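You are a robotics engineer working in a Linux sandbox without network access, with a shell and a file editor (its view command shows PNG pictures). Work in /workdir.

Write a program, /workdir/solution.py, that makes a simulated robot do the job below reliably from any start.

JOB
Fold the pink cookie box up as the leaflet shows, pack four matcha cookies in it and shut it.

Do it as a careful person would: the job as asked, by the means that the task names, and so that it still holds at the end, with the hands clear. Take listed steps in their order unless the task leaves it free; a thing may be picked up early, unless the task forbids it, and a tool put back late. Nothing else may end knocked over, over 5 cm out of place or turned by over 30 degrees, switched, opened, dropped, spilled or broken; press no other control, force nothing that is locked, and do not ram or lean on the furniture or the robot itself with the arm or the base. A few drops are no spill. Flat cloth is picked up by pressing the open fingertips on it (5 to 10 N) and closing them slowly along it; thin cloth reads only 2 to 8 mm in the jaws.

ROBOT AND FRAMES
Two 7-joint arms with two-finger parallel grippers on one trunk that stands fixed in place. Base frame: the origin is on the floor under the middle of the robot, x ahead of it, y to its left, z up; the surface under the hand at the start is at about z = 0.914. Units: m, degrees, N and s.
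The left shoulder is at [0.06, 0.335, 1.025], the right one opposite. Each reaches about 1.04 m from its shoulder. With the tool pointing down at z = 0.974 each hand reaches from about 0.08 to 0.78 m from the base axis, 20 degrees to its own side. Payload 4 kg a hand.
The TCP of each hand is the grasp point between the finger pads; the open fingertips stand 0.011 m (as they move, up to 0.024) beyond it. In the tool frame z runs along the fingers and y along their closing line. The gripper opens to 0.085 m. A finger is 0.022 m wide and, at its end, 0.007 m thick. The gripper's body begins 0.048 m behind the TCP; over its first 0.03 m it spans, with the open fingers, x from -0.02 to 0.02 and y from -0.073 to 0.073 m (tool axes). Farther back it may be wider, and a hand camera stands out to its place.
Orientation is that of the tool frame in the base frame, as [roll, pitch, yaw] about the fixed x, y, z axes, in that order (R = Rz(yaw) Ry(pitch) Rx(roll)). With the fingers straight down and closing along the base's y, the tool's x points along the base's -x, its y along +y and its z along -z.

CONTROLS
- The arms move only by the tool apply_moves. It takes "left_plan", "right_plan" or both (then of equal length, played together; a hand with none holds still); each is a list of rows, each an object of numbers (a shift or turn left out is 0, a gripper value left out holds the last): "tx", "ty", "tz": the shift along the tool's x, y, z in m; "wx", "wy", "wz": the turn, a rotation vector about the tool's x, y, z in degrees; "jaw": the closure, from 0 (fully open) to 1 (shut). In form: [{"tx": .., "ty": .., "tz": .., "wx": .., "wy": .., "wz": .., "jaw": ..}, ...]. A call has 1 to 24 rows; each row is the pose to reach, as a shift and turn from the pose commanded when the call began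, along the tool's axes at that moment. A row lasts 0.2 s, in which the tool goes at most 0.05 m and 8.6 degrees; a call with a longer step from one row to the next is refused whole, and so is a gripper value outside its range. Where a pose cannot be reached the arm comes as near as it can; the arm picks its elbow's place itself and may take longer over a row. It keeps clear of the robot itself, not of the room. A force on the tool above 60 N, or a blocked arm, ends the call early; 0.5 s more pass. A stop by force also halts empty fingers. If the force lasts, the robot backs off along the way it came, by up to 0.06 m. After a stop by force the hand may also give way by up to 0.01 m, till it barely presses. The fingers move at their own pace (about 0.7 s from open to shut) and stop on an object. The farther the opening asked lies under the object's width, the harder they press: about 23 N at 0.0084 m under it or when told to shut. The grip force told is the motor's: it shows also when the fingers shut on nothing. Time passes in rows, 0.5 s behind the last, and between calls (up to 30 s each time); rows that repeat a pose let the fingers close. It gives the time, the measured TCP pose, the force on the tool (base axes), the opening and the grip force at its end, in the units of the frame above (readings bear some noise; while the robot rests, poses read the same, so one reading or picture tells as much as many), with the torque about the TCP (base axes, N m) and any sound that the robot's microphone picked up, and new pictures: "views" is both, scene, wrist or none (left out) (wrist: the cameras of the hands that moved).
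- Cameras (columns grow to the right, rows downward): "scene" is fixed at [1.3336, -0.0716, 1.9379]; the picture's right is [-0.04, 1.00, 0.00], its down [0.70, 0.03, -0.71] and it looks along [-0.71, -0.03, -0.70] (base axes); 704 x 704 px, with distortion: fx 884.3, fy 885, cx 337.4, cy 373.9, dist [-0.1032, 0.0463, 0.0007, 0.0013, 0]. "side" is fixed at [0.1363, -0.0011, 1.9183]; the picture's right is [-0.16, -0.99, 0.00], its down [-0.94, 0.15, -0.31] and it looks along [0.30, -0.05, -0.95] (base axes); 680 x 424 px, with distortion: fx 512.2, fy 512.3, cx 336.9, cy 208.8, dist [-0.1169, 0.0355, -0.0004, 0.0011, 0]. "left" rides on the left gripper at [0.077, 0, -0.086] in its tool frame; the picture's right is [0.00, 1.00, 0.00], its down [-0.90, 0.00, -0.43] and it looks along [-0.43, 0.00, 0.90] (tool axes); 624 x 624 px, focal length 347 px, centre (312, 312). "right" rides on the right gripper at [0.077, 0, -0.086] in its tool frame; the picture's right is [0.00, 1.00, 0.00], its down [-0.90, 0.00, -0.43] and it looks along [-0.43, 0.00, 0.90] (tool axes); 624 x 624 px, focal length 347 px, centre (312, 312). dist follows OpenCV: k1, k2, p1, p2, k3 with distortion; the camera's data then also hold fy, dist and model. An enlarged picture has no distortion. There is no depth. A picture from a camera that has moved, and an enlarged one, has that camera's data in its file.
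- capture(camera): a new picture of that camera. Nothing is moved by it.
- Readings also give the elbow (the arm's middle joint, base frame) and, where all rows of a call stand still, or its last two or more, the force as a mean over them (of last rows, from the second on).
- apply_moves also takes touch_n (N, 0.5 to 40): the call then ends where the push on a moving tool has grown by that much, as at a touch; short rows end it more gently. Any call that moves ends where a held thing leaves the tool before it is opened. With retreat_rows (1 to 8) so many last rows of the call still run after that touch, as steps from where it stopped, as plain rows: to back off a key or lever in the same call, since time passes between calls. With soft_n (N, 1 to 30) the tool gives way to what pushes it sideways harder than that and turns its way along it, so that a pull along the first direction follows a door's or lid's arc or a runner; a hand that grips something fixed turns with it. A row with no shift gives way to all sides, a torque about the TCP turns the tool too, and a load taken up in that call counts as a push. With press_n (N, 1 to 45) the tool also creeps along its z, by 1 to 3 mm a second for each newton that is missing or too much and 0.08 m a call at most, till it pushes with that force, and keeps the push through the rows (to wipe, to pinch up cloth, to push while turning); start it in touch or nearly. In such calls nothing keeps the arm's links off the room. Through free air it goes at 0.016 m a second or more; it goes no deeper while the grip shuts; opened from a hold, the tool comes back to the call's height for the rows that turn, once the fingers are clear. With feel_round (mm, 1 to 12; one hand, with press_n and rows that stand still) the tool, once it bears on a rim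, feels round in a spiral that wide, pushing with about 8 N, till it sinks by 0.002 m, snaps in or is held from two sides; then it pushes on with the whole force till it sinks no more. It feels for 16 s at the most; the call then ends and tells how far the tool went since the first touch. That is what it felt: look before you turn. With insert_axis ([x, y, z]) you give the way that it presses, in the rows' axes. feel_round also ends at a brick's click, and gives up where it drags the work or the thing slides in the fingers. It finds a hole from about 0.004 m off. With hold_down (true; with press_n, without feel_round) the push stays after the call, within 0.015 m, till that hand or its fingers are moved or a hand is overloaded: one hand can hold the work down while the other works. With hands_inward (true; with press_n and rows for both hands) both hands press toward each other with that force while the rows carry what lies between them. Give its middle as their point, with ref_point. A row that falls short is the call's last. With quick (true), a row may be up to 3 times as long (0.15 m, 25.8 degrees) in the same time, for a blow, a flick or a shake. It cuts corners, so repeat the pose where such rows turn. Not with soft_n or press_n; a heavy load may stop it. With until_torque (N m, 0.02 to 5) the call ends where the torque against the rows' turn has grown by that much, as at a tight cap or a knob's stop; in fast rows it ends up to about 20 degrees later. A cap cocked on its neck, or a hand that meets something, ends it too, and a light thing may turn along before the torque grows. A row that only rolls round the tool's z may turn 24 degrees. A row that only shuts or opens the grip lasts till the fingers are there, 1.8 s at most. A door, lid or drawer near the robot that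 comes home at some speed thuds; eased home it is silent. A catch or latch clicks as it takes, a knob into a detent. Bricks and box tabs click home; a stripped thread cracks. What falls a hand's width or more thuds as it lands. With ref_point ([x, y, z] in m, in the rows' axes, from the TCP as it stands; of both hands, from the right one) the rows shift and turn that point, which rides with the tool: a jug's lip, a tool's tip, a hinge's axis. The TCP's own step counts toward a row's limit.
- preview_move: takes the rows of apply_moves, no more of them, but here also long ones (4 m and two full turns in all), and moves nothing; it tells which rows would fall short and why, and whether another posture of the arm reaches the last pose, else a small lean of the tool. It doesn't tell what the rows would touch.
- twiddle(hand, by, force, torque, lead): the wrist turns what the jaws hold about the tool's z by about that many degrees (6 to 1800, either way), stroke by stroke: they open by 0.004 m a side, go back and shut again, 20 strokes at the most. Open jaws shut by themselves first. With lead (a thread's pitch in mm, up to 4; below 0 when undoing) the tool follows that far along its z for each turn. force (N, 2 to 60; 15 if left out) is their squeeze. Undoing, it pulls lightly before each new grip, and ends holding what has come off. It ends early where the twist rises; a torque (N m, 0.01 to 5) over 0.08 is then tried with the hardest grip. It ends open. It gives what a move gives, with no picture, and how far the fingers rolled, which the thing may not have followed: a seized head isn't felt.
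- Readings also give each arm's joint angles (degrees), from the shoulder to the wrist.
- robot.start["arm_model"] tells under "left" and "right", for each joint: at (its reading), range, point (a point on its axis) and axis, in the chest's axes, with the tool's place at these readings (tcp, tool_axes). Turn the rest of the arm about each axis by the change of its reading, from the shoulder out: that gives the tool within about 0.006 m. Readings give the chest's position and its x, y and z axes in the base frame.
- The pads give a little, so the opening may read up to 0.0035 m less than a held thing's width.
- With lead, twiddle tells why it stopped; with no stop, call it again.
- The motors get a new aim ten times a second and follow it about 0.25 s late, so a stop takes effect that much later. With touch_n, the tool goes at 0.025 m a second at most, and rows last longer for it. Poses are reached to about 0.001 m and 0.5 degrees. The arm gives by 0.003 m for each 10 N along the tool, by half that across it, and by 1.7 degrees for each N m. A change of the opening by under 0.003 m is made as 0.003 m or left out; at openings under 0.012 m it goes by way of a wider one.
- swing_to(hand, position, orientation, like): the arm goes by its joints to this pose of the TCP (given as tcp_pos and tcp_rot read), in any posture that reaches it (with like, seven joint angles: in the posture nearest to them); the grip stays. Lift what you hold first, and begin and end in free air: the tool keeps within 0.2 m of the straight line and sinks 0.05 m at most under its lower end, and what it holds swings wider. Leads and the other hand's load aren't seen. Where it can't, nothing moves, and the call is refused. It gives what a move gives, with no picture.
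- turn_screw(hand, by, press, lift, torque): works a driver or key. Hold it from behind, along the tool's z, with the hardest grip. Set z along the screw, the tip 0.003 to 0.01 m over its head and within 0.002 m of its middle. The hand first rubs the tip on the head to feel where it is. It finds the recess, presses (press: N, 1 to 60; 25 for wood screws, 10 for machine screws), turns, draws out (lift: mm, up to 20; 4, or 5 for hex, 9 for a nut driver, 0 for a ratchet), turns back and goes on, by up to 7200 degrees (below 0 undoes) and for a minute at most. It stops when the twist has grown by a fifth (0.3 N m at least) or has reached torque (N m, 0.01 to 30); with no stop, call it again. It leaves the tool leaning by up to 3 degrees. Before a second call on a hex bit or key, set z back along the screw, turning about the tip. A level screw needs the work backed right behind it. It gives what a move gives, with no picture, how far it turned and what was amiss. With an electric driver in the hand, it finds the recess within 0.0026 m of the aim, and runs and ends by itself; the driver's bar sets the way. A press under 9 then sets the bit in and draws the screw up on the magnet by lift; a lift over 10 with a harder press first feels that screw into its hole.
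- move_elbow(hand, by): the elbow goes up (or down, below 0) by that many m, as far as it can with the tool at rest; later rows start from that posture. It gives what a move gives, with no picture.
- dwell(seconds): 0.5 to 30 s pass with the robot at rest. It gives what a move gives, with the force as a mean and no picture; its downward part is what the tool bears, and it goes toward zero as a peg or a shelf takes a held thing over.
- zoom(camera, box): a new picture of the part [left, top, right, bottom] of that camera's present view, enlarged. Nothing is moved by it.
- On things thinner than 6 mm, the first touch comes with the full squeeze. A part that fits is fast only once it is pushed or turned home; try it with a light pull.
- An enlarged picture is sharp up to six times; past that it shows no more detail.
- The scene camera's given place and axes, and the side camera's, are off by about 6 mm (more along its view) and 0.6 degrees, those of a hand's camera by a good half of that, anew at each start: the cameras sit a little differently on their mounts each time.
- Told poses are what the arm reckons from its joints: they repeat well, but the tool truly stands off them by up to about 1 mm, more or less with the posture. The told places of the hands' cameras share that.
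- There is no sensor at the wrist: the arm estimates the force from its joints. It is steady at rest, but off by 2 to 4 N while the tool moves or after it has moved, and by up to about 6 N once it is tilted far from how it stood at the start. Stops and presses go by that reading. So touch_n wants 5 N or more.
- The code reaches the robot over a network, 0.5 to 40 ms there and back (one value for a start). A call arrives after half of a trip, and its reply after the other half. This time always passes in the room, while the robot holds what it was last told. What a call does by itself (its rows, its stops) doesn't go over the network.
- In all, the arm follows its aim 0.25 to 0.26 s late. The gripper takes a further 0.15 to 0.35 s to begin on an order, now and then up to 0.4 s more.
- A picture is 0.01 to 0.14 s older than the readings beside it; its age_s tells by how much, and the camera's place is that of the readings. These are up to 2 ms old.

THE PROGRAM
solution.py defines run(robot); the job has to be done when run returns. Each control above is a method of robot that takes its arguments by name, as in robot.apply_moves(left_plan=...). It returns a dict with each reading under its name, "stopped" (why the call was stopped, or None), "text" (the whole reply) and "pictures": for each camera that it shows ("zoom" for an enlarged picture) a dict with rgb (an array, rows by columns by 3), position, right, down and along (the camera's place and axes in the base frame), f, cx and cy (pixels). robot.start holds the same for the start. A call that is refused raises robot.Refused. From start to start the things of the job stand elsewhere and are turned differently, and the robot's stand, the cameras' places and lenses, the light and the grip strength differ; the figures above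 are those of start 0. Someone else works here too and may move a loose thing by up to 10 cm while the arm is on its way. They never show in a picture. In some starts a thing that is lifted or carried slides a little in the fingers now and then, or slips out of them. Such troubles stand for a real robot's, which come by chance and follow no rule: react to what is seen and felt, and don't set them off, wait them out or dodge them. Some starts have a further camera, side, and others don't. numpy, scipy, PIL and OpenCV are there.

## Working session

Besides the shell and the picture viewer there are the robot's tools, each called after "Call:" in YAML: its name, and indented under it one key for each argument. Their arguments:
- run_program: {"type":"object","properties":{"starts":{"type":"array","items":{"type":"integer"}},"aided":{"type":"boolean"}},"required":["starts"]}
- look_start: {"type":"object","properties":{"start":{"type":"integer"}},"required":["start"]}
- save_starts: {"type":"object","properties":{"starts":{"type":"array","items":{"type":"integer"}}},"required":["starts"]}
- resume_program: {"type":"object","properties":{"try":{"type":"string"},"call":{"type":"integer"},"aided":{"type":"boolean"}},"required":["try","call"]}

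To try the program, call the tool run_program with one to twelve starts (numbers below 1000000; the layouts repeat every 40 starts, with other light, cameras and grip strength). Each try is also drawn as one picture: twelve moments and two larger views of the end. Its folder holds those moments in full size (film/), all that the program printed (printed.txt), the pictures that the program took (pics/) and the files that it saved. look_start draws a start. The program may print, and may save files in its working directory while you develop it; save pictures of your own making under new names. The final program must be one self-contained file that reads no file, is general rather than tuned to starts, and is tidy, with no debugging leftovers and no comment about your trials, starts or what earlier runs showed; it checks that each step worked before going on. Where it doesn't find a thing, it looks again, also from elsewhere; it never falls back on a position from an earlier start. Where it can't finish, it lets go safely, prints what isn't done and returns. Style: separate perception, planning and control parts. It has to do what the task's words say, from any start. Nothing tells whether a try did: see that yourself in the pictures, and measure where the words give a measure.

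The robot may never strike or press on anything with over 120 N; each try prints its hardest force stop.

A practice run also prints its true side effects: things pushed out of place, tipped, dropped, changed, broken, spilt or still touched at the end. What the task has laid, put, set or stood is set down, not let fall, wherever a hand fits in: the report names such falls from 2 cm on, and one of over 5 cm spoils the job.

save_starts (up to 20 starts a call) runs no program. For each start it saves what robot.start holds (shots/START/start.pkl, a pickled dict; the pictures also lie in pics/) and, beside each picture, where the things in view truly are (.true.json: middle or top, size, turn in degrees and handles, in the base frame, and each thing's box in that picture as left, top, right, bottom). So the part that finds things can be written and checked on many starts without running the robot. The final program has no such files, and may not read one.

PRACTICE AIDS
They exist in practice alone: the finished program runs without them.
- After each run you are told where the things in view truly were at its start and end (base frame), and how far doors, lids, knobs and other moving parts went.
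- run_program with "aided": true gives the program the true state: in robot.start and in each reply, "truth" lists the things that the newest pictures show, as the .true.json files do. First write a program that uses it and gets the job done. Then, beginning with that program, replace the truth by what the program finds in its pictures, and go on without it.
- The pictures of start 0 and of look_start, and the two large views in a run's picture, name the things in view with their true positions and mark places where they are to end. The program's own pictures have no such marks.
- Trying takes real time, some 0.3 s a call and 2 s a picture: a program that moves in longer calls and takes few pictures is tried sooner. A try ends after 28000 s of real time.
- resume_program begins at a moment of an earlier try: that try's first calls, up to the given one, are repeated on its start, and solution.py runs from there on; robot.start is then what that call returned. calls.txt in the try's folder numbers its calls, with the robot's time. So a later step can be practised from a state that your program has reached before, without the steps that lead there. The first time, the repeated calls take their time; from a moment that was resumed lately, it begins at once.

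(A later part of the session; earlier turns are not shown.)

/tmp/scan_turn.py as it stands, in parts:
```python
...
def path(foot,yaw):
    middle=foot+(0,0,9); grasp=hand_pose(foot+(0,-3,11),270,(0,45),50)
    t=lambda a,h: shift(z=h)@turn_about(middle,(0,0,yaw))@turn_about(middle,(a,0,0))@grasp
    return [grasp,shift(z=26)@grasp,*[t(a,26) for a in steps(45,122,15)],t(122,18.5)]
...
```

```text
truly, at the end (base frame, m): pink cookie box middle [0.481, -0.108, 0.915], turned -180.0 degrees; pink cookie box back wall middle [0.481, -0.191, 0.941], turned to 87.5 degrees (shut 90.0, open 0.0); pink cookie box left back ear middle [0.53, -0.186, 0.941], turned to 89.5 degrees (shut 90.0, open 0.0); pink cookie box right lid wing middle [0.411, -0.113, 0.945], turned to 96.6 degrees (shut 90.0, open 0.0); pink cookie box right side middle [0.404, -0.108, 0.941], turned to 89.5 degrees (shut 90.0, open 0.0); pink cookie box lid middle [0.481, -0.115, 0.964], turned to 93.2 degrees (shut 90.0, open 0.0); pink cookie box left lid wing middle [0.551, -0.112, 0.945], turned to 95.6 degrees (shut 90.0, open 0.0); pink cookie box left side middle [0.557, -0.108, 0.941], turned to 89.4 degrees (shut 90.0, open 0.0); pink cookie box wall top middle [0.48, -0.03, 0.966], turned to 90.4 degrees (shut 90.0, open 0.0); pink cookie box lid flap middle [0.48, -0.038, 0.943], turned to 86.5 degrees (shut 90.0, open 0.0); white rose middle [0.752, 0.436, 0.93], turned -103.0 degrees; pink cookie box inner wall middle [0.48, -0.033, 0.941], turned to 88.8 degrees (shut 90.0, open 0.0); white rose middle [0.776, 0.472, 0.942], turned -143.0 degrees; pink cookie box front wall middle [0.48, -0.026, 0.941], turned to 89.4 degrees (shut 90.0, open 0.0)
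truly, parts that move: pink cookie box right side turns from 90 (shut) to 0 (open) degrees: -0 at the start, -0 to 145.9 on the way, 89.5 at the end; pink cookie box right front ear turns from 90 (shut) to 0 (open) degrees: -0 at the start, -27.2 to 147.3 on the way, 89.6 at the end; pink cookie box right back ear turns from 90 (shut) to 0 (open) degrees: 0 at the start, -27.2 to 156.6 on the way, 90.1 at the end; pink cookie box inner wall turns from 90 (shut) to 0 (open) degrees: 0 at the start, 0 to 109.3 on the way, 88.8 at the end; pink cookie box wall top turns from 90 (shut) to 0 (open) degrees: -0 at the start, -0 to 98.1 on the way, 90.4 at the end; pink cookie box front wall turns from 90 (shut) to 0 (open) degrees: -0 at the start, -0 to 90.6 on the way, 89.4 at the end; pink cookie box back wall turns from 90 (shut) to 0 (open) degrees: -0 at the start, -0.2 to 90.5 on the way, 87.5 at the end; pink cookie box right lid wing turns from 90 (shut) to 0 (open) degrees: 0 at the start, 0 to 166.1 on the way, 96.6 at the end
The box is folded, packed with four cookies and shut.

start 26: the program ran to its end; ended at 791 s after 532 calls; force stops 0; side effects: none; picture: runs/067_start26/film.png
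truly, at the start (base frame, m): pink cookie box middle [0.509, -0.03, 0.915], turned -163.0 degrees; matcha cookie middle [0.416, 0.221, 0.923], turned -108.0 degrees; pink cookie box inside top [0.51, -0.032, 0.917], turned -163.0 degrees; matcha cookie middle [0.576, 0.222, 0.923], turned 50.0 degrees; matcha cookie middle [0.496, 0.222, 0.923], turned -20.0 degrees; matcha cookie middle [0.656, 0.222, 0.923], turned 120.0 degrees; pink cookie box right side middle [0.412, -0.06, 0.915], turned to -0.0 degrees (shut 90.0, open 0.0); pink cookie box right back ear middle [0.443, -0.161, 0.915], turned to 0.0 degrees (shut 90.0, open 0.0); pink cookie box inner wall middle [0.463, 0.126, 0.915], turned to 0.0 degrees (shut 90.0, open 0.0); pink cookie box right front ear middle [0.381, 0.043, 0.915], turned to -0.0 degrees (shut 90.0, open 0.0); pink cookie box wall top middle [0.471, 0.099, 0.915], turned to -0.0 degrees (shut 90.0, open 0.0); pink cookie box back wall middle [0.54, -0.133, 0.915], turned to -0.0 degrees (shut 90.0, open 0.0); pink cookie box front wall middle [0.479, 0.072, 0.915], turned to -0.0 degrees (shut 90.0, open 0.0); pink cookie box right lid wing middle [0.483, -0.259, 0.915], turned to 0.0 degrees (shut 90.0, open 0.0); pink cookie box left front ear middle [0.576, 0.102, 0.915], turned to -0.0 degrees (shut 90.0, open 0.0); pink cookie box lid middle [0.569, -0.23, 0.915], turned to 0.0 degrees (shut 90.0, open 0.0)
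truly, at the end (base frame, m): pink cookie box middle [0.481, -0.009, 0.915], turned 180.0 degrees; pink cookie box inside top [0.481, -0.011, 0.917], turned 180.0 degrees; pink cookie box right back ear middle [0.431, -0.087, 0.941], turned to 89.4 degrees (shut 90.0, open 0.0); pink cookie box back wall middle [0.48, -0.092, 0.941], turned to 87.6 degrees (shut 90.0, open 0.0); pink cookie box left back ear middle [0.529, -0.088, 0.941], turned to 89.5 degrees (shut 90.0, open 0.0); pink cookie box right lid wing middle [0.411, -0.013, 0.944], turned to 97.1 degrees (shut 90.0, open 0.0); pink cookie box right side middle [0.404, -0.009, 0.941], turned to 89.5 degrees (shut 90.0, open 0.0); pink cookie box lid middle [0.48, -0.016, 0.963], turned to 93.9 degrees (shut 90.0, open 0.0); pink cookie box wall top middle [0.481, 0.069, 0.966], turned to 89.3 degrees (shut 90.0, open 0.0); white rose middle [0.752, 0.586, 0.93], turned -103.0 degrees; pink cookie box front wall middle [0.481, 0.073, 0.941], turned to 89.4 degrees (shut 90.0, open 0.0); pink cookie box inner wall middle [0.481, 0.065, 0.941], turned to 89.9 degrees (shut 90.0, open 0.0); pink cookie box lid flap middle [0.481, 0.061, 0.941], turned to 85.9 degrees (shut 90.0, open 0.0); white rose middle [0.776, 0.622, 0.942], turned -143.0 degrees; pink cookie box left front ear middle [0.528, 0.069, 0.941], turned to 89.6 degrees (shut 90.0, open 0.0); white rose middle [0.769, 0.549, 0.93], turned -99.0 degrees
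truly, parts that move: pink cookie box right side turns from 90 (shut) to 0 (open) degrees: -0 at the start, -0 to 145.6 on the way, 89.5 at the end; pink cookie box right back ear turns from 90 (shut) to 0 (open) degrees: 0 at the start, -26.2 to 158.5 on the way, 89.4 at the end; pink cookie box inner wall turns from 90 (shut) to 0 (open) degrees: 0 at the start, 0 to 109.2 on the way, 89.9 at the end; pink cookie box right front ear turns from 90 (shut) to 0 (open) degrees: -0 at the start, -26.3 to 148.4 on the way, 89.6 at the end; pink cookie box wall top turns from 90 (shut) to 0 (open) degrees: -0 at the start, -0 to 98.2 on the way, 89.3 at the end; pink cookie box back wall turns from 90 (shut) to 0 (open) degrees: -0 at the start, -0.2 to 90.5 on the way, 87.6 at the end; pink cookie box front wall turns from 90 (shut) to 0 (open) degrees: -0 at the start, -0 to 90.6 on the way, 89.4 at the end; pink cookie box right lid wing turns from 90 (shut) to 0 (open) degrees: 0 at the start, 0 to 166.9 on the way, 97.1 at the end
The box is folded, packed with four cookies and shut.

start 27: the program ran to its end; ended at 764 s after 515 calls; force stops 0; side effects: none; picture: runs/067_start27/film.png
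truly, at the start (base frame, m): pink cookie box middle [0.49, -0.037, 0.915], turned 166.0 degrees; matcha cookie middle [0.609, 0.184, 0.923], turned 100.0 degrees; pink cookie box inside top [0.489, -0.039, 0.917], turned 166.0 degrees; matcha cookie middle [0.362, 0.186, 0.923], turned -85.0 degrees; matcha cookie middle [0.526, 0.222, 0.923], turned 50.0 degrees; matcha cookie middle [0.439, 0.209, 0.923], turned -23.0 degrees; pink cookie box back wall middle [0.463, -0.141, 0.915], turned to -0.0 degrees (shut 90.0, open 0.0); pink cookie box right back ear middle [0.365, -0.115, 0.915], turned to 0.0 degrees (shut 90.0, open 0.0); pink cookie box right side middle [0.391, -0.012, 0.915], turned to -0.0 degrees (shut 90.0, open 0.0); pink cookie box left back ear middle [0.562, -0.165, 0.915], turned to 0.0 degrees (shut 90.0, open 0.0); pink cookie box left side middle [0.588, -0.062, 0.915], turned to -0.0 degrees (shut 90.0, open 0.0); pink cookie box lid middle [0.438, -0.239, 0.915], turned to 0.0 degrees (shut 90.0, open 0.0); pink cookie box front wall middle [0.516, 0.066, 0.915], turned to -0.0 degrees (shut 90.0, open 0.0); pink cookie box right lid wing middle [0.349, -0.22, 0.915], turned to 0.0 degrees (shut 90.0, open 0.0); pink cookie box right front ear middle [0.418, 0.092, 0.915], turned to -0.0 degrees (shut 90.0, open 0.0); pink cookie box wall top middle [0.523, 0.094, 0.915], turned to -0.0 degrees (shut 90.0, open 0.0)
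truly, at the end (base frame, m): pink cookie box middle [0.459, -0.017, 0.915], turned -180.0 degrees; pink cookie box back wall middle [0.46, -0.099, 0.941], turned to 87.6 degrees (shut 90.0, open 0.0); white rose middle [0.702, 0.586, 0.93], turned -103.0 degrees; pink cookie box left back ear middle [0.508, -0.095, 0.941], turned to 89.6 degrees (shut 90.0, open 0.0); pink cookie box right lid wing middle [0.39, -0.021, 0.945], turned to 97.6 degrees (shut 90.0, open 0.0); white rose middle [0.726, 0.622, 0.942], turned -143.0 degrees; pink cookie box lid middle [0.459, -0.024, 0.964], turned to 93.3 degrees (shut 90.0, open 0.0); pink cookie box right side middle [0.383, -0.017, 0.941], turned to 89.7 degrees (shut 90.0, open 0.0); white rose middle [0.719, 0.549, 0.93], turned -99.0 degrees; pink cookie box wall top middle [0.459, 0.062, 0.966], turned to 83.7 degrees (shut 90.0, open 0.0); pink cookie box front wall middle [0.459, 0.065, 0.941], turned to 89.5 degrees (shut 90.0, open 0.0); pink cookie box inner wall middle [0.459, 0.058, 0.942], turned to 95.4 degrees (shut 90.0, open 0.0); pink cookie box lid flap middle [0.459, 0.054, 0.943], turned to 86.5 degrees (shut 90.0, open 0.0); white rose middle [0.744, 0.573, 0.93], turned -96.0 degrees; pink cookie box left lid wing middle [0.529, -0.02, 0.945], turned to 95.6 degrees (shut 90.0, open 0.0); pink cookie box left front ear middle [0.506, 0.062, 0.941], turned to 89.6 degrees (shut 90.0, open 0.0)
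truly, parts that move: pink cookie box back wall turns from 90 (shut) to 0 (open) degrees: -0 at the start, -0.1 to 90.5 on the way, 87.6 at the end; pink cookie box right back ear turns from 90 (shut) to 0 (open) degrees: 0 at the start, -21.7 to 157.9 on the way, 91 at the end; pink cookie box right side turns from 90 (shut) to 0 (open) degrees: -0 at the start, -0 to 143.9 on the way, 89.7 at the end; pink cookie box left back ear turns from 90 (shut) to 0 (open) degrees: 0 at the start, -24.8 to 157.3 on the way, 89.6 at the end; pink cookie box left side turns from 90 (shut) to 0 (open) degrees: -0 at the start, -0 to 145 on the way, 89.4 at the end; pink cookie box lid turns from 90 (shut) to 0 (open) degrees: 0 at the start, -0.3 to 93.3 on the way, 93.3 at the end; pink cookie box front wall turns from 90 (shut) to 0 (open) degrees: -0 at the start, -0 to 90.7 on the way, 89.5 at the end; pink cookie box right lid wing turns from 90 (shut) to 0 (open) degrees: 0 at the start, 0 to 167.5 on the way, 97.6 at the end
The box is folded, packed with four cookies and shut.

start 28: the program ran to its end; ended at 803 s after 537 calls; force stops 0; side effects: none; picture: runs/067_start28/film.png
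truly, at the start (base frame, m): pink cookie box middle [0.563, -0.107, 0.915], turned 178.0 degrees; matcha cookie middle [0.747, 0.143, 0.923], turned 89.0 degrees; pink cookie box inside top [0.563, -0.109, 0.917], turned 178.0 degrees; matcha cookie middle [0.671, 0.182, 0.923], turned 43.0 degrees; matcha cookie middle [0.593, 0.253, 0.923], turned -83.0 degrees; matcha cookie middle [0.573, 0.145, 0.923], turned -42.0 degrees; pink cookie box right side middle [0.462, -0.103, 0.915], turned to -0.0 degrees (shut 90.0, open 0.0); pink cookie box right front ear middle [0.466, 0.004, 0.915], turned to -0.0 degrees (shut 90.0, open 0.0); pink cookie box right back ear middle [0.457, -0.209, 0.915], turned to 0.0 degrees (shut 90.0, open 0.0); pink cookie box front wall middle [0.568, -0.001, 0.915], turned to -0.0 degrees (shut 90.0, open 0.0); pink cookie box back wall middle [0.558, -0.214, 0.915], turned to -0.0 degrees (shut 90.0, open 0.0); pink cookie box wall top middle [0.569, 0.028, 0.915], turned to -0.0 degrees (shut 90.0, open 0.0); pink cookie box inner wall middle [0.57, 0.056, 0.915], turned to 0.0 degrees (shut 90.0, open 0.0); pink cookie box right lid wing middle [0.463, -0.315, 0.915], turned to 0.0 degrees (shut 90.0, open 0.0); pink cookie box lid middle [0.554, -0.315, 0.915], turned to 0.0 degrees (shut 90.0, open 0.0); pink cookie box left side middle [0.665, -0.112, 0.915], turned to -0.0 degrees (shut 90.0, open 0.0)
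truly, at the end (base frame, m): pink cookie box middle [0.55, -0.104, 0.915], turned 179.0 degrees; pink cookie box right back ear middle [0.5, -0.181, 0.941], turned to 89.7 degrees (shut 90.0, open 0.0); pink cookie box back wall middle [0.549, -0.186, 0.941], turned to 87.6 degrees (shut 90.0, open 0.0); pink cookie box right lid wing middle [0.48, -0.107, 0.945], turned to 96.6 degrees (shut 90.0, open 0.0); pink cookie box right side middle [0.473, -0.102, 0.941], turned to 89.4 degrees (shut 90.0, open 0.0); pink cookie box left back ear middle [0.597, -0.183, 0.941], turned to 89.7 degrees (shut 90.0, open 0.0); pink cookie box lid middle [0.55, -0.111, 0.964], turned to 93.2 degrees (shut 90.0, open 0.0)
truly, parts that move: pink cookie box right side turns from 90 (shut) to 0 (open) degrees: -0 at the start, -0 to 144.1 on the way, 89.4 at the end; pink cookie box right front ear turns from 90 (shut) to 0 (open) degrees: -0 at the start, -22.4 to 149.5 on the way, 89.6 at the end; pink cookie box right back ear turns from 90 (shut) to 0 (open) degrees: 0 at the start, -22.4 to 156.8 on the way, 89.7 at the end; pink cookie box front wall turns from 90 (shut) to 0 (open) degrees: -0 at the start, -0 to 90.6 on the way, 89.5 at the end; pink cookie box back wall turns from 90 (shut) to 0 (open) degrees: -0 at the start, -0.1 to 90.5 on the way, 87.6 at the end; pink cookie box wall top turns from 90 (shut) to 0 (open) degrees: -0 at the start, -0 to 98.2 on the way, 82 at the end; pink cookie box inner wall turns from 90 (shut) to 0 (open) degrees: 0 at the start, 0 to 110.9 on the way, 97.1 at the end; pink cookie box right lid wing turns from 90 (shut) to 0 (open) degrees: 0 at the start, 0 to 166.1 on the way, 96.6 at the end
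The box is folded, packed with four cookies and shut.

start 29: the program ran to its end; ended at 784 s after 528 calls; force stops 0; side effects: none; picture: runs/067_start29/film.png
truly, at the start (base frame, m): pink cookie box middle [0.624, -0.037, 0.915], turned 165.0 degrees; matcha cookie middle [0.589, 0.225, 0.923], turned -18.0 degrees; pink cookie box inside top [0.623, -0.039, 0.917], turned 165.0 degrees; matcha cookie middle [0.757, 0.246, 0.923], turned 122.0 degrees; matcha cookie middle [0.676, 0.233, 0.923], turned 63.0 degrees; matcha cookie middle [0.505, 0.219, 0.923], turned -68.0 degrees; pink cookie box right back ear middle [0.499, -0.115, 0.915], turned to 0.0 degrees (shut 90.0, open 0.0); pink cookie box right lid wing middle [0.482, -0.219, 0.915], turned to 0.0 degrees (shut 90.0, open 0.0); pink cookie box right side middle [0.525, -0.012, 0.915], turned to -0.0 degrees (shut 90.0, open 0.0); pink cookie box back wall middle [0.597, -0.141, 0.915], turned to -0.0 degrees (shut 90.0, open 0.0); pink cookie box lid middle [0.571, -0.239, 0.915], turned to 0.0 degrees (shut 90.0, open 0.0); pink cookie box right front ear middle [0.553, 0.092, 0.915], turned to -0.0 degrees (shut 90.0, open 0.0); pink cookie box lid flap middle [0.547, -0.333, 0.915], turned to 0.0 degrees (shut 90.0, open 0.0); pink cookie box left back ear middle [0.695, -0.166, 0.915], turned to 0.0 degrees (shut 90.0, open 0.0); pink cookie box left lid wing middle [0.659, -0.265, 0.915], turned to 0.0 degrees (shut 90.0, open 0.0); pink cookie box front wall middle [0.651, 0.066, 0.915], turned to -0.0 degrees (shut 90.0, open 0.0)
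truly, at the end (base frame, m): pink cookie box middle [0.544, -0.021, 0.915], turned 180.0 degrees; pink cookie box inside top [0.544, -0.022, 0.917], turned 180.0 degrees; pink cookie box back wall middle [0.544, -0.103, 0.941], turned to 87.6 degrees (shut 90.0, open 0.0); pink cookie box right lid wing middle [0.475, -0.025, 0.944], turned to 97.1 degrees (shut 90.0, open 0.0); pink cookie box right side middle [0.468, -0.02, 0.941], turned to 89.5 degrees (shut 90.0, open 0.0); pink cookie box left back ear middle [0.593, -0.1, 0.941], turned to 89.4 degrees (shut 90.0, open 0.0); pink cookie box lid middle [0.544, -0.028, 0.964], turned to 93.8 degrees (shut 90.0, open 0.0); pink cookie box wall top middle [0.545, 0.058, 0.966], turned to 89.0 degrees (shut 90.0, open 0.0)
truly, parts that move: pink cookie box right back ear turns from 90 (shut) to 0 (open) degrees: 0 at the start, -19.8 to 157.3 on the way, 89.4 at the end; pink cookie box right lid wing turns from 90 (shut) to 0 (open) degrees: 0 at the start, 0 to 166.9 on the way, 97.1 at the end; pink cookie box right side turns from 90 (shut) to 0 (open) degrees: -0 at the start, -0 to 143.2 on the way, 89.5 at the end; pink cookie box back wall turns from 90 (shut) to 0 (open) degrees: -0 at the start, -0.4 to 90.5 on the way, 87.6 at the end; pink cookie box lid turns from 90 (shut) to 0 (open) degrees: 0 at the start, -0.3 to 93.8 on the way, 93.8 at the end; pink cookie box right front ear turns from 90 (shut) to 0 (open) degrees: -0 at the start, -19.9 to 149.5 on the way, 89.6 at the end; pink cookie box lid flap turns from 90 (shut) to 0 (open) degrees: 0 at the start, 0 to 105 on the way, 85.9 at the end; pink cookie box left back ear turns from 90 (shut) to 0 (open) degrees: 0 at the start, -27.9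 to 156.6 on the way, 89.4 at the end
The box is folded, packed with four cookies and shut.

start 30: the program ran to its end; ended at 777 s after 521 calls; force stops 0; side effects: none; picture: runs/067_start30/film.png
truly, at the start (base frame, m): pink cookie box middle [0.471, -0.021, 0.915], turned -165.0 degrees; matcha cookie middle [0.665, 0.171, 0.923], turned 108.0 degrees; pink cookie box inside top [0.471, -0.023, 0.917], turned -165.0 degrees; matcha cookie middle [0.435, 0.301, 0.923], turned -104.0 degrees; matcha cookie middle [0.496, 0.222, 0.923], turned -20.0 degrees; matcha cookie middle [0.576, 0.222, 0.923], turned 50.0 degrees; pink cookie box inner wall middle [0.427, 0.136, 0.915], turned to 0.0 degrees (shut 90.0, open 0.0); pink cookie box wall top middle [0.434, 0.109, 0.915], turned to -0.0 degrees (shut 90.0, open 0.0); pink cookie box right side middle [0.373, -0.048, 0.915], turned to -0.0 degrees (shut 90.0, open 0.0); pink cookie box front wall middle [0.442, 0.082, 0.915], turned to -0.0 degrees (shut 90.0, open 0.0); pink cookie box right back ear middle [0.401, -0.151, 0.915], turned to 0.0 degrees (shut 90.0, open 0.0); pink cookie box right front ear middle [0.344, 0.055, 0.915], turned to -0.0 degrees (shut 90.0, open 0.0); pink cookie box left front ear middle [0.54, 0.109, 0.915], turned to -0.0 degrees (shut 90.0, open 0.0); pink cookie box back wall middle [0.499, -0.124, 0.915], turned to -0.0 degrees (shut 90.0, open 0.0); pink cookie box right lid wing middle [0.439, -0.249, 0.915], turned to 0.0 degrees (shut 90.0, open 0.0); pink cookie box lid middle [0.526, -0.222, 0.915], turned to 0.0 degrees (shut 90.0, open 0.0)
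truly, at the end (base frame, m): pink cookie box middle [0.482, 0.001, 0.915], turned -180.0 degrees; pink cookie box back wall middle [0.482, -0.082, 0.941], turned to 87.6 degrees (shut 90.0, open 0.0); pink cookie box left back ear middle [0.531, -0.077, 0.941], turned to 89.4 degrees (shut 90.0, open 0.0); pink cookie box wall top middle [0.482, 0.08, 0.966], turned to 90.0 degrees (shut 90.0, open 0.0); pink cookie box right lid wing middle [0.412, -0.003, 0.945], turned to 96.9 degrees (shut 90.0, open 0.0); pink cookie box front wall middle [0.482, 0.083, 0.941], turned to 89.4 degrees (shut 90.0, open 0.0); pink cookie box right side middle [0.405, 0.001, 0.941], turned to 89.5 degrees (shut 90.0, open 0.0); pink cookie box lid middle [0.482, -0.006, 0.964], turned to 93.5 degrees (shut 90.0, open 0.0); white rose middle [0.752, 0.586, 0.93], turned -103.0 degrees; pink cookie box inner wall middle [0.482, 0.076, 0.941], turned to 89.2 degrees (shut 90.0, open 0.0); pink cookie box lid flap middle [0.482, 0.071, 0.942], turned to 86.2 degrees (shut 90.0, open 0.0); pink cookie box left front ear middle [0.529, 0.08, 0.941], turned to 89.6 degrees (shut 90.0, open 0.0); white rose middle [0.776, 0.622, 0.942], turned -143.0 degrees; white rose middle [0.769, 0.549, 0.93], turned -99.0 degrees; pink cookie box left lid wing middle [0.552, -0.003, 0.945], turned to 95.4 degrees (shut 90.0, open 0.0)
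truly, parts that move: pink cookie box inner wall turns from 90 (shut) to 0 (open) degrees: 0 at the start, 0 to 106.7 on the way, 89.2 at the end; pink cookie box wall top turns from 90 (shut) to 0 (open) degrees: -0 at the start, -0 to 97.9 on the way, 90 at the end; pink cookie box right side turns from 90 (shut) to 0 (open) degrees: -0 at the start, -0 to 146 on the way, 89.5 at the end; pink cookie box front wall turns from 90 (shut) to 0 (open) degrees: -0 at the start, -0 to 90.5 on the way, 89.4 at the end; pink cookie box right back ear turns from 90 (shut) to 0 (open) degrees: 0 at the start, -27.4 to 156.4 on the way, 90.1 at the end; pink cookie box right front ear turns from 90 (shut) to 0 (open) degrees: -0 at the start, -27.5 to 150.9 on the way, 89.6 at the end; pink cookie box left front ear turns from 90 (shut) to 0 (open) degrees: -0 at the start, -27.9 to 148.9 on the way, 89.6 at the end; pink cookie box back wall turns from 90 (shut) to 0 (open) degrees: -0 at the start, -0.2 to 90.5 on the way, 87.6 at the end
The box is folded, packed with four cookies and shut.

start 31: the program ran to its end; ended at 833 s after 533 calls; force stops 0; side effects: none; picture: runs/067_start31/film.png
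truly, at the start (base frame, m): pink cookie box middle [0.373, -0.15, 0.915], turned 175.0 degrees; matcha cookie middle [0.476, 0.122, 0.923], turned 50.0 degrees; pink cookie box inside top [0.373, -0.152, 0.917], turned 175.0 degrees; matcha cookie middle [0.396, 0.122, 0.923], turned -20.0 degrees; matcha cookie middle [0.31, 0.154, 0.923], turned -58.0 degrees; matcha cookie middle [0.528, 0.209, 0.923], turned 139.0 degrees; pink cookie box left side middle [0.474, -0.16, 0.915], turned to -0.0 degrees (shut 90.0, open 0.0); pink cookie box left front ear middle [0.484, -0.053, 0.915], turned to -0.0 degrees (shut 90.0, open 0.0); pink cookie box front wall middle [0.383, -0.044, 0.915], turned to -0.0 degrees (shut 90.0, open 0.0); pink cookie box wall top middle [0.386, -0.015, 0.915], turned to -0.0 degrees (shut 90.0, open 0.0); pink cookie box inner wall middle [0.389, 0.012, 0.915], turned to 0.0 degrees (shut 90.0, open 0.0); pink cookie box left back ear middle [0.464, -0.265, 0.915], turned to 0.0 degrees (shut 90.0, open 0.0); pink cookie box back wall middle [0.363, -0.256, 0.915], turned to -0.0 degrees (shut 90.0, open 0.0); pink cookie box right side middle [0.272, -0.14, 0.915], turned to -0.0 degrees (shut 90.0, open 0.0); pink cookie box right front ear middle [0.282, -0.033, 0.915], turned to -0.0 degrees (shut 90.0, open 0.0); box leaflet middle [0.708, -0.02, 1.038], turned -92.0 degrees
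truly, at the end (base frame, m): pink cookie box middle [0.39, -0.11, 0.915], turned 180.0 degrees; pink cookie box right back ear middle [0.341, -0.188, 0.941], turned to 89.4 degrees (shut 90.0, open 0.0); pink cookie box back wall middle [0.389, -0.192, 0.941], turned to 87.6 degrees (shut 90.0, open 0.0); pink cookie box left back ear middle [0.438, -0.189, 0.941], turned to 89.4 degrees (shut 90.0, open 0.0); white rose middle [0.652, 0.486, 0.93], turned -103.0 degrees; white rose middle [0.676, 0.522, 0.942], turned -143.0 degrees; pink cookie box lid middle [0.39, -0.117, 0.964], turned to 93.4 degrees (shut 90.0, open 0.0); pink cookie box right lid wing middle [0.32, -0.113, 0.945], turned to 97.0 degrees (shut 90.0, open 0.0); pink cookie box right side middle [0.313, -0.109, 0.941], turned to 89.6 degrees (shut 90.0, open 0.0); pink cookie box left lid wing middle [0.46, -0.114, 0.945], turned to 95.5 degrees (shut 90.0, open 0.0); pink cookie box left side middle [0.466, -0.11, 0.941], turned to 89.7 degrees (shut 90.0, open 0.0); white rose middle [0.669, 0.449, 0.93], turned -99.0 degrees; white rose middle [0.712, 0.519, 0.943], turned -64.0 degrees; white rose middle [0.694, 0.473, 0.93], turned -96.0 degrees; pink cookie box wall top middle [0.391, -0.031, 0.966], turned to 90.0 degrees (shut 90.0, open 0.0); pink cookie box lid flap middle [0.39, -0.039, 0.942], turned to 86.3 degrees (shut 90.0, open 0.0)
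truly, parts that move: pink cookie box left side turns from 90 (shut) to 0 (open) degrees: -0 at the start, -0 to 146.1 on the way, 89.7 at the end; pink cookie box left front ear turns from 90 (shut) to 0 (open) degrees: -0 at the start, -27.9 to 148.2 on the way, 89.6 at the end; pink cookie box front wall turns from 90 (shut) to 0 (open) degrees: -0 at the start, -0 to 90.6 on the way, 89.4 at the end; pink cookie box wall top turns from 90 (shut) to 0 (open) degrees: -0 at the start, -0 to 98.1 on the way, 90 at the end; pink cookie box inner wall turns from 90 (shut) to 0 (open) degrees: 0 at the start, 0 to 109.5 on the way, 89.2 at the end; pink cookie box left back ear turns from 90 (shut) to 0 (open) degrees: 0 at the start, -27.8 to 160.3 on the way, 89.4 at the end; pink cookie box back wall turns from 90 (shut) to 0 (open) degrees: -0 at the start, -0.1 to 90.5 on the way, 87.6 at the end; pink cookie box right side turns from 90 (shut) to 0 (open) degrees: -0 at the start, -0 to 146.3 on the way, 89.6 at the end
The box is folded, packed with four cookies and shut.
```

```bash
cd /workdir && ls runs/067_start20 && ls runs/067_start20/pics | tail -30 && ls runs/067_start20/film && tail -5 runs/067_start20/calls.txt | cut -c1-200; cat runs/067_start*/printed.txt | sort | uniq -c; grep -c . runs/067_start20/calls.txt; grep -n capture runs/067_start20/calls.txt | tail -22 | cut -c1-120
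```

```text
calls.txt
film
film.png
pics
printed.txt
solution.py
517_left.json
517_left.png
518_scene.json
518_scene.png
519_side.json
519_side.png
525_right.json
525_right.png
526_scene.json
526_scene.png
527_side.json
527_side.png
537_left.json
537_left.png
538_scene.json
538_scene.png
539_side.json
539_side.png
553_left.json
553_left.png
554_scene.json
554_scene.png
555_side.json
555_side.png
564_left.json
564_left.png
565_scene.json
565_scene.png
566_side.json
566_side.png
00_0s.png
01_61s.png
02_172s.png
03_281s.png
04_333s.png
05_427s.png
06_523s.png
07_582s.png
08_628s.png
09_672s.png
10_720s.png
11_808s.png
535 798.0 s capture
536 803.2 s apply_moves
537 805.5 s swing_to
538 806.5 s dwell
539 807.5 s apply_moves
     12 The box is folded, packed with four cookies and shut.
539
469:469 687.1 s capture
473:473 693.5 s capture
474:474 693.6 s capture
475:475 693.6 s capture
480:480 701.6 s capture
481:481 701.6 s capture
482:482 701.7 s capture
487:487 708.7 s capture
488:488 708.7 s capture
489:489 708.8 s capture
495:495 719.7 s capture
496:496 719.8 s capture
497:497 719.9 s capture
506:506 747.6 s capture
507:507 747.6 s capture
508:508 747.7 s capture
522:522 770.4 s capture
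523:523 770.5 s capture
524:524 770.5 s capture
533:533 797.8 s capture
534:534 797.9 s capture
535:535 798.0 s capture
```

View /workdir/runs/067_start20/film.png

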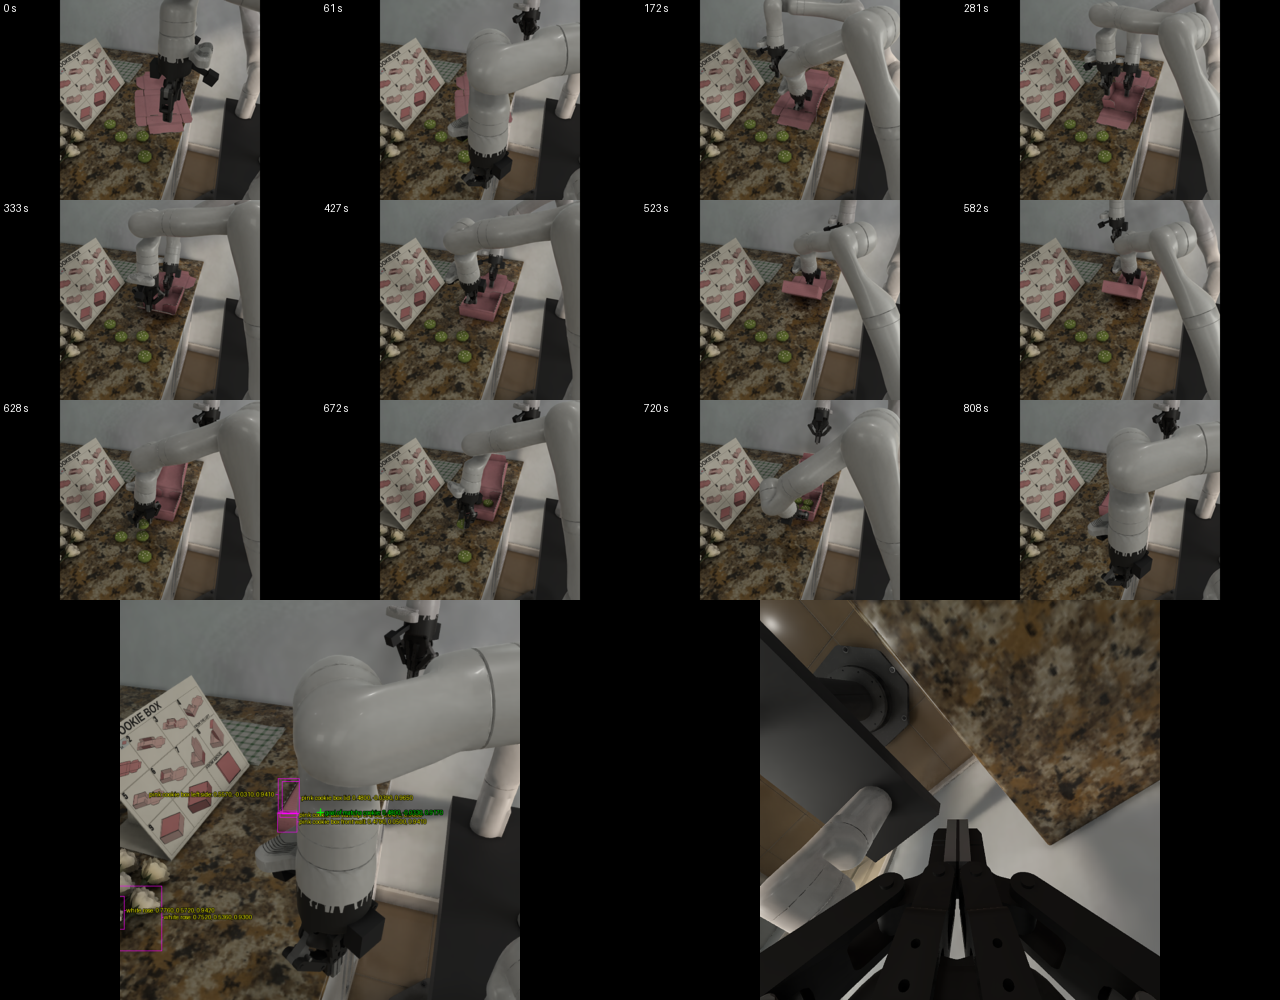

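```bash
cd /workdir && cat > dev/endsheet.py <<'E'
import sys,glob,os
from PIL import Image,ImageDraw
run=sys.argv[1]
dirs=sorted(glob.glob(f'runs/{run}_start*'),key=lambda d:int(d.split('start')[1]))
S=312
for name,idx in (('packed',-5),('shut',-1)):
    W=Image.new('RGB',(4*S,((len(dirs)+3)//4)*S))
    for i,d in enumerate(dirs):
        L=sorted(glob.glob(d+'/pics/*_left.png'),key=lambda p:int(os.path.basename(p).split('_')[0]))
        im=Image.open(L[idx]).convert('RGB').resize((S,S),Image.LANCZOS)
        ImageDraw.Draw(im).text((4,4),d.split('_')[1]+' '+os.path.basename(L[idx]),fill='yellow')
        W.paste(im,(i%4*S,i//4*S))
    W.save(f'v/{run}_{name}.png')
E
python3 dev/endsheet.py 067
```

```text
(no output)
```

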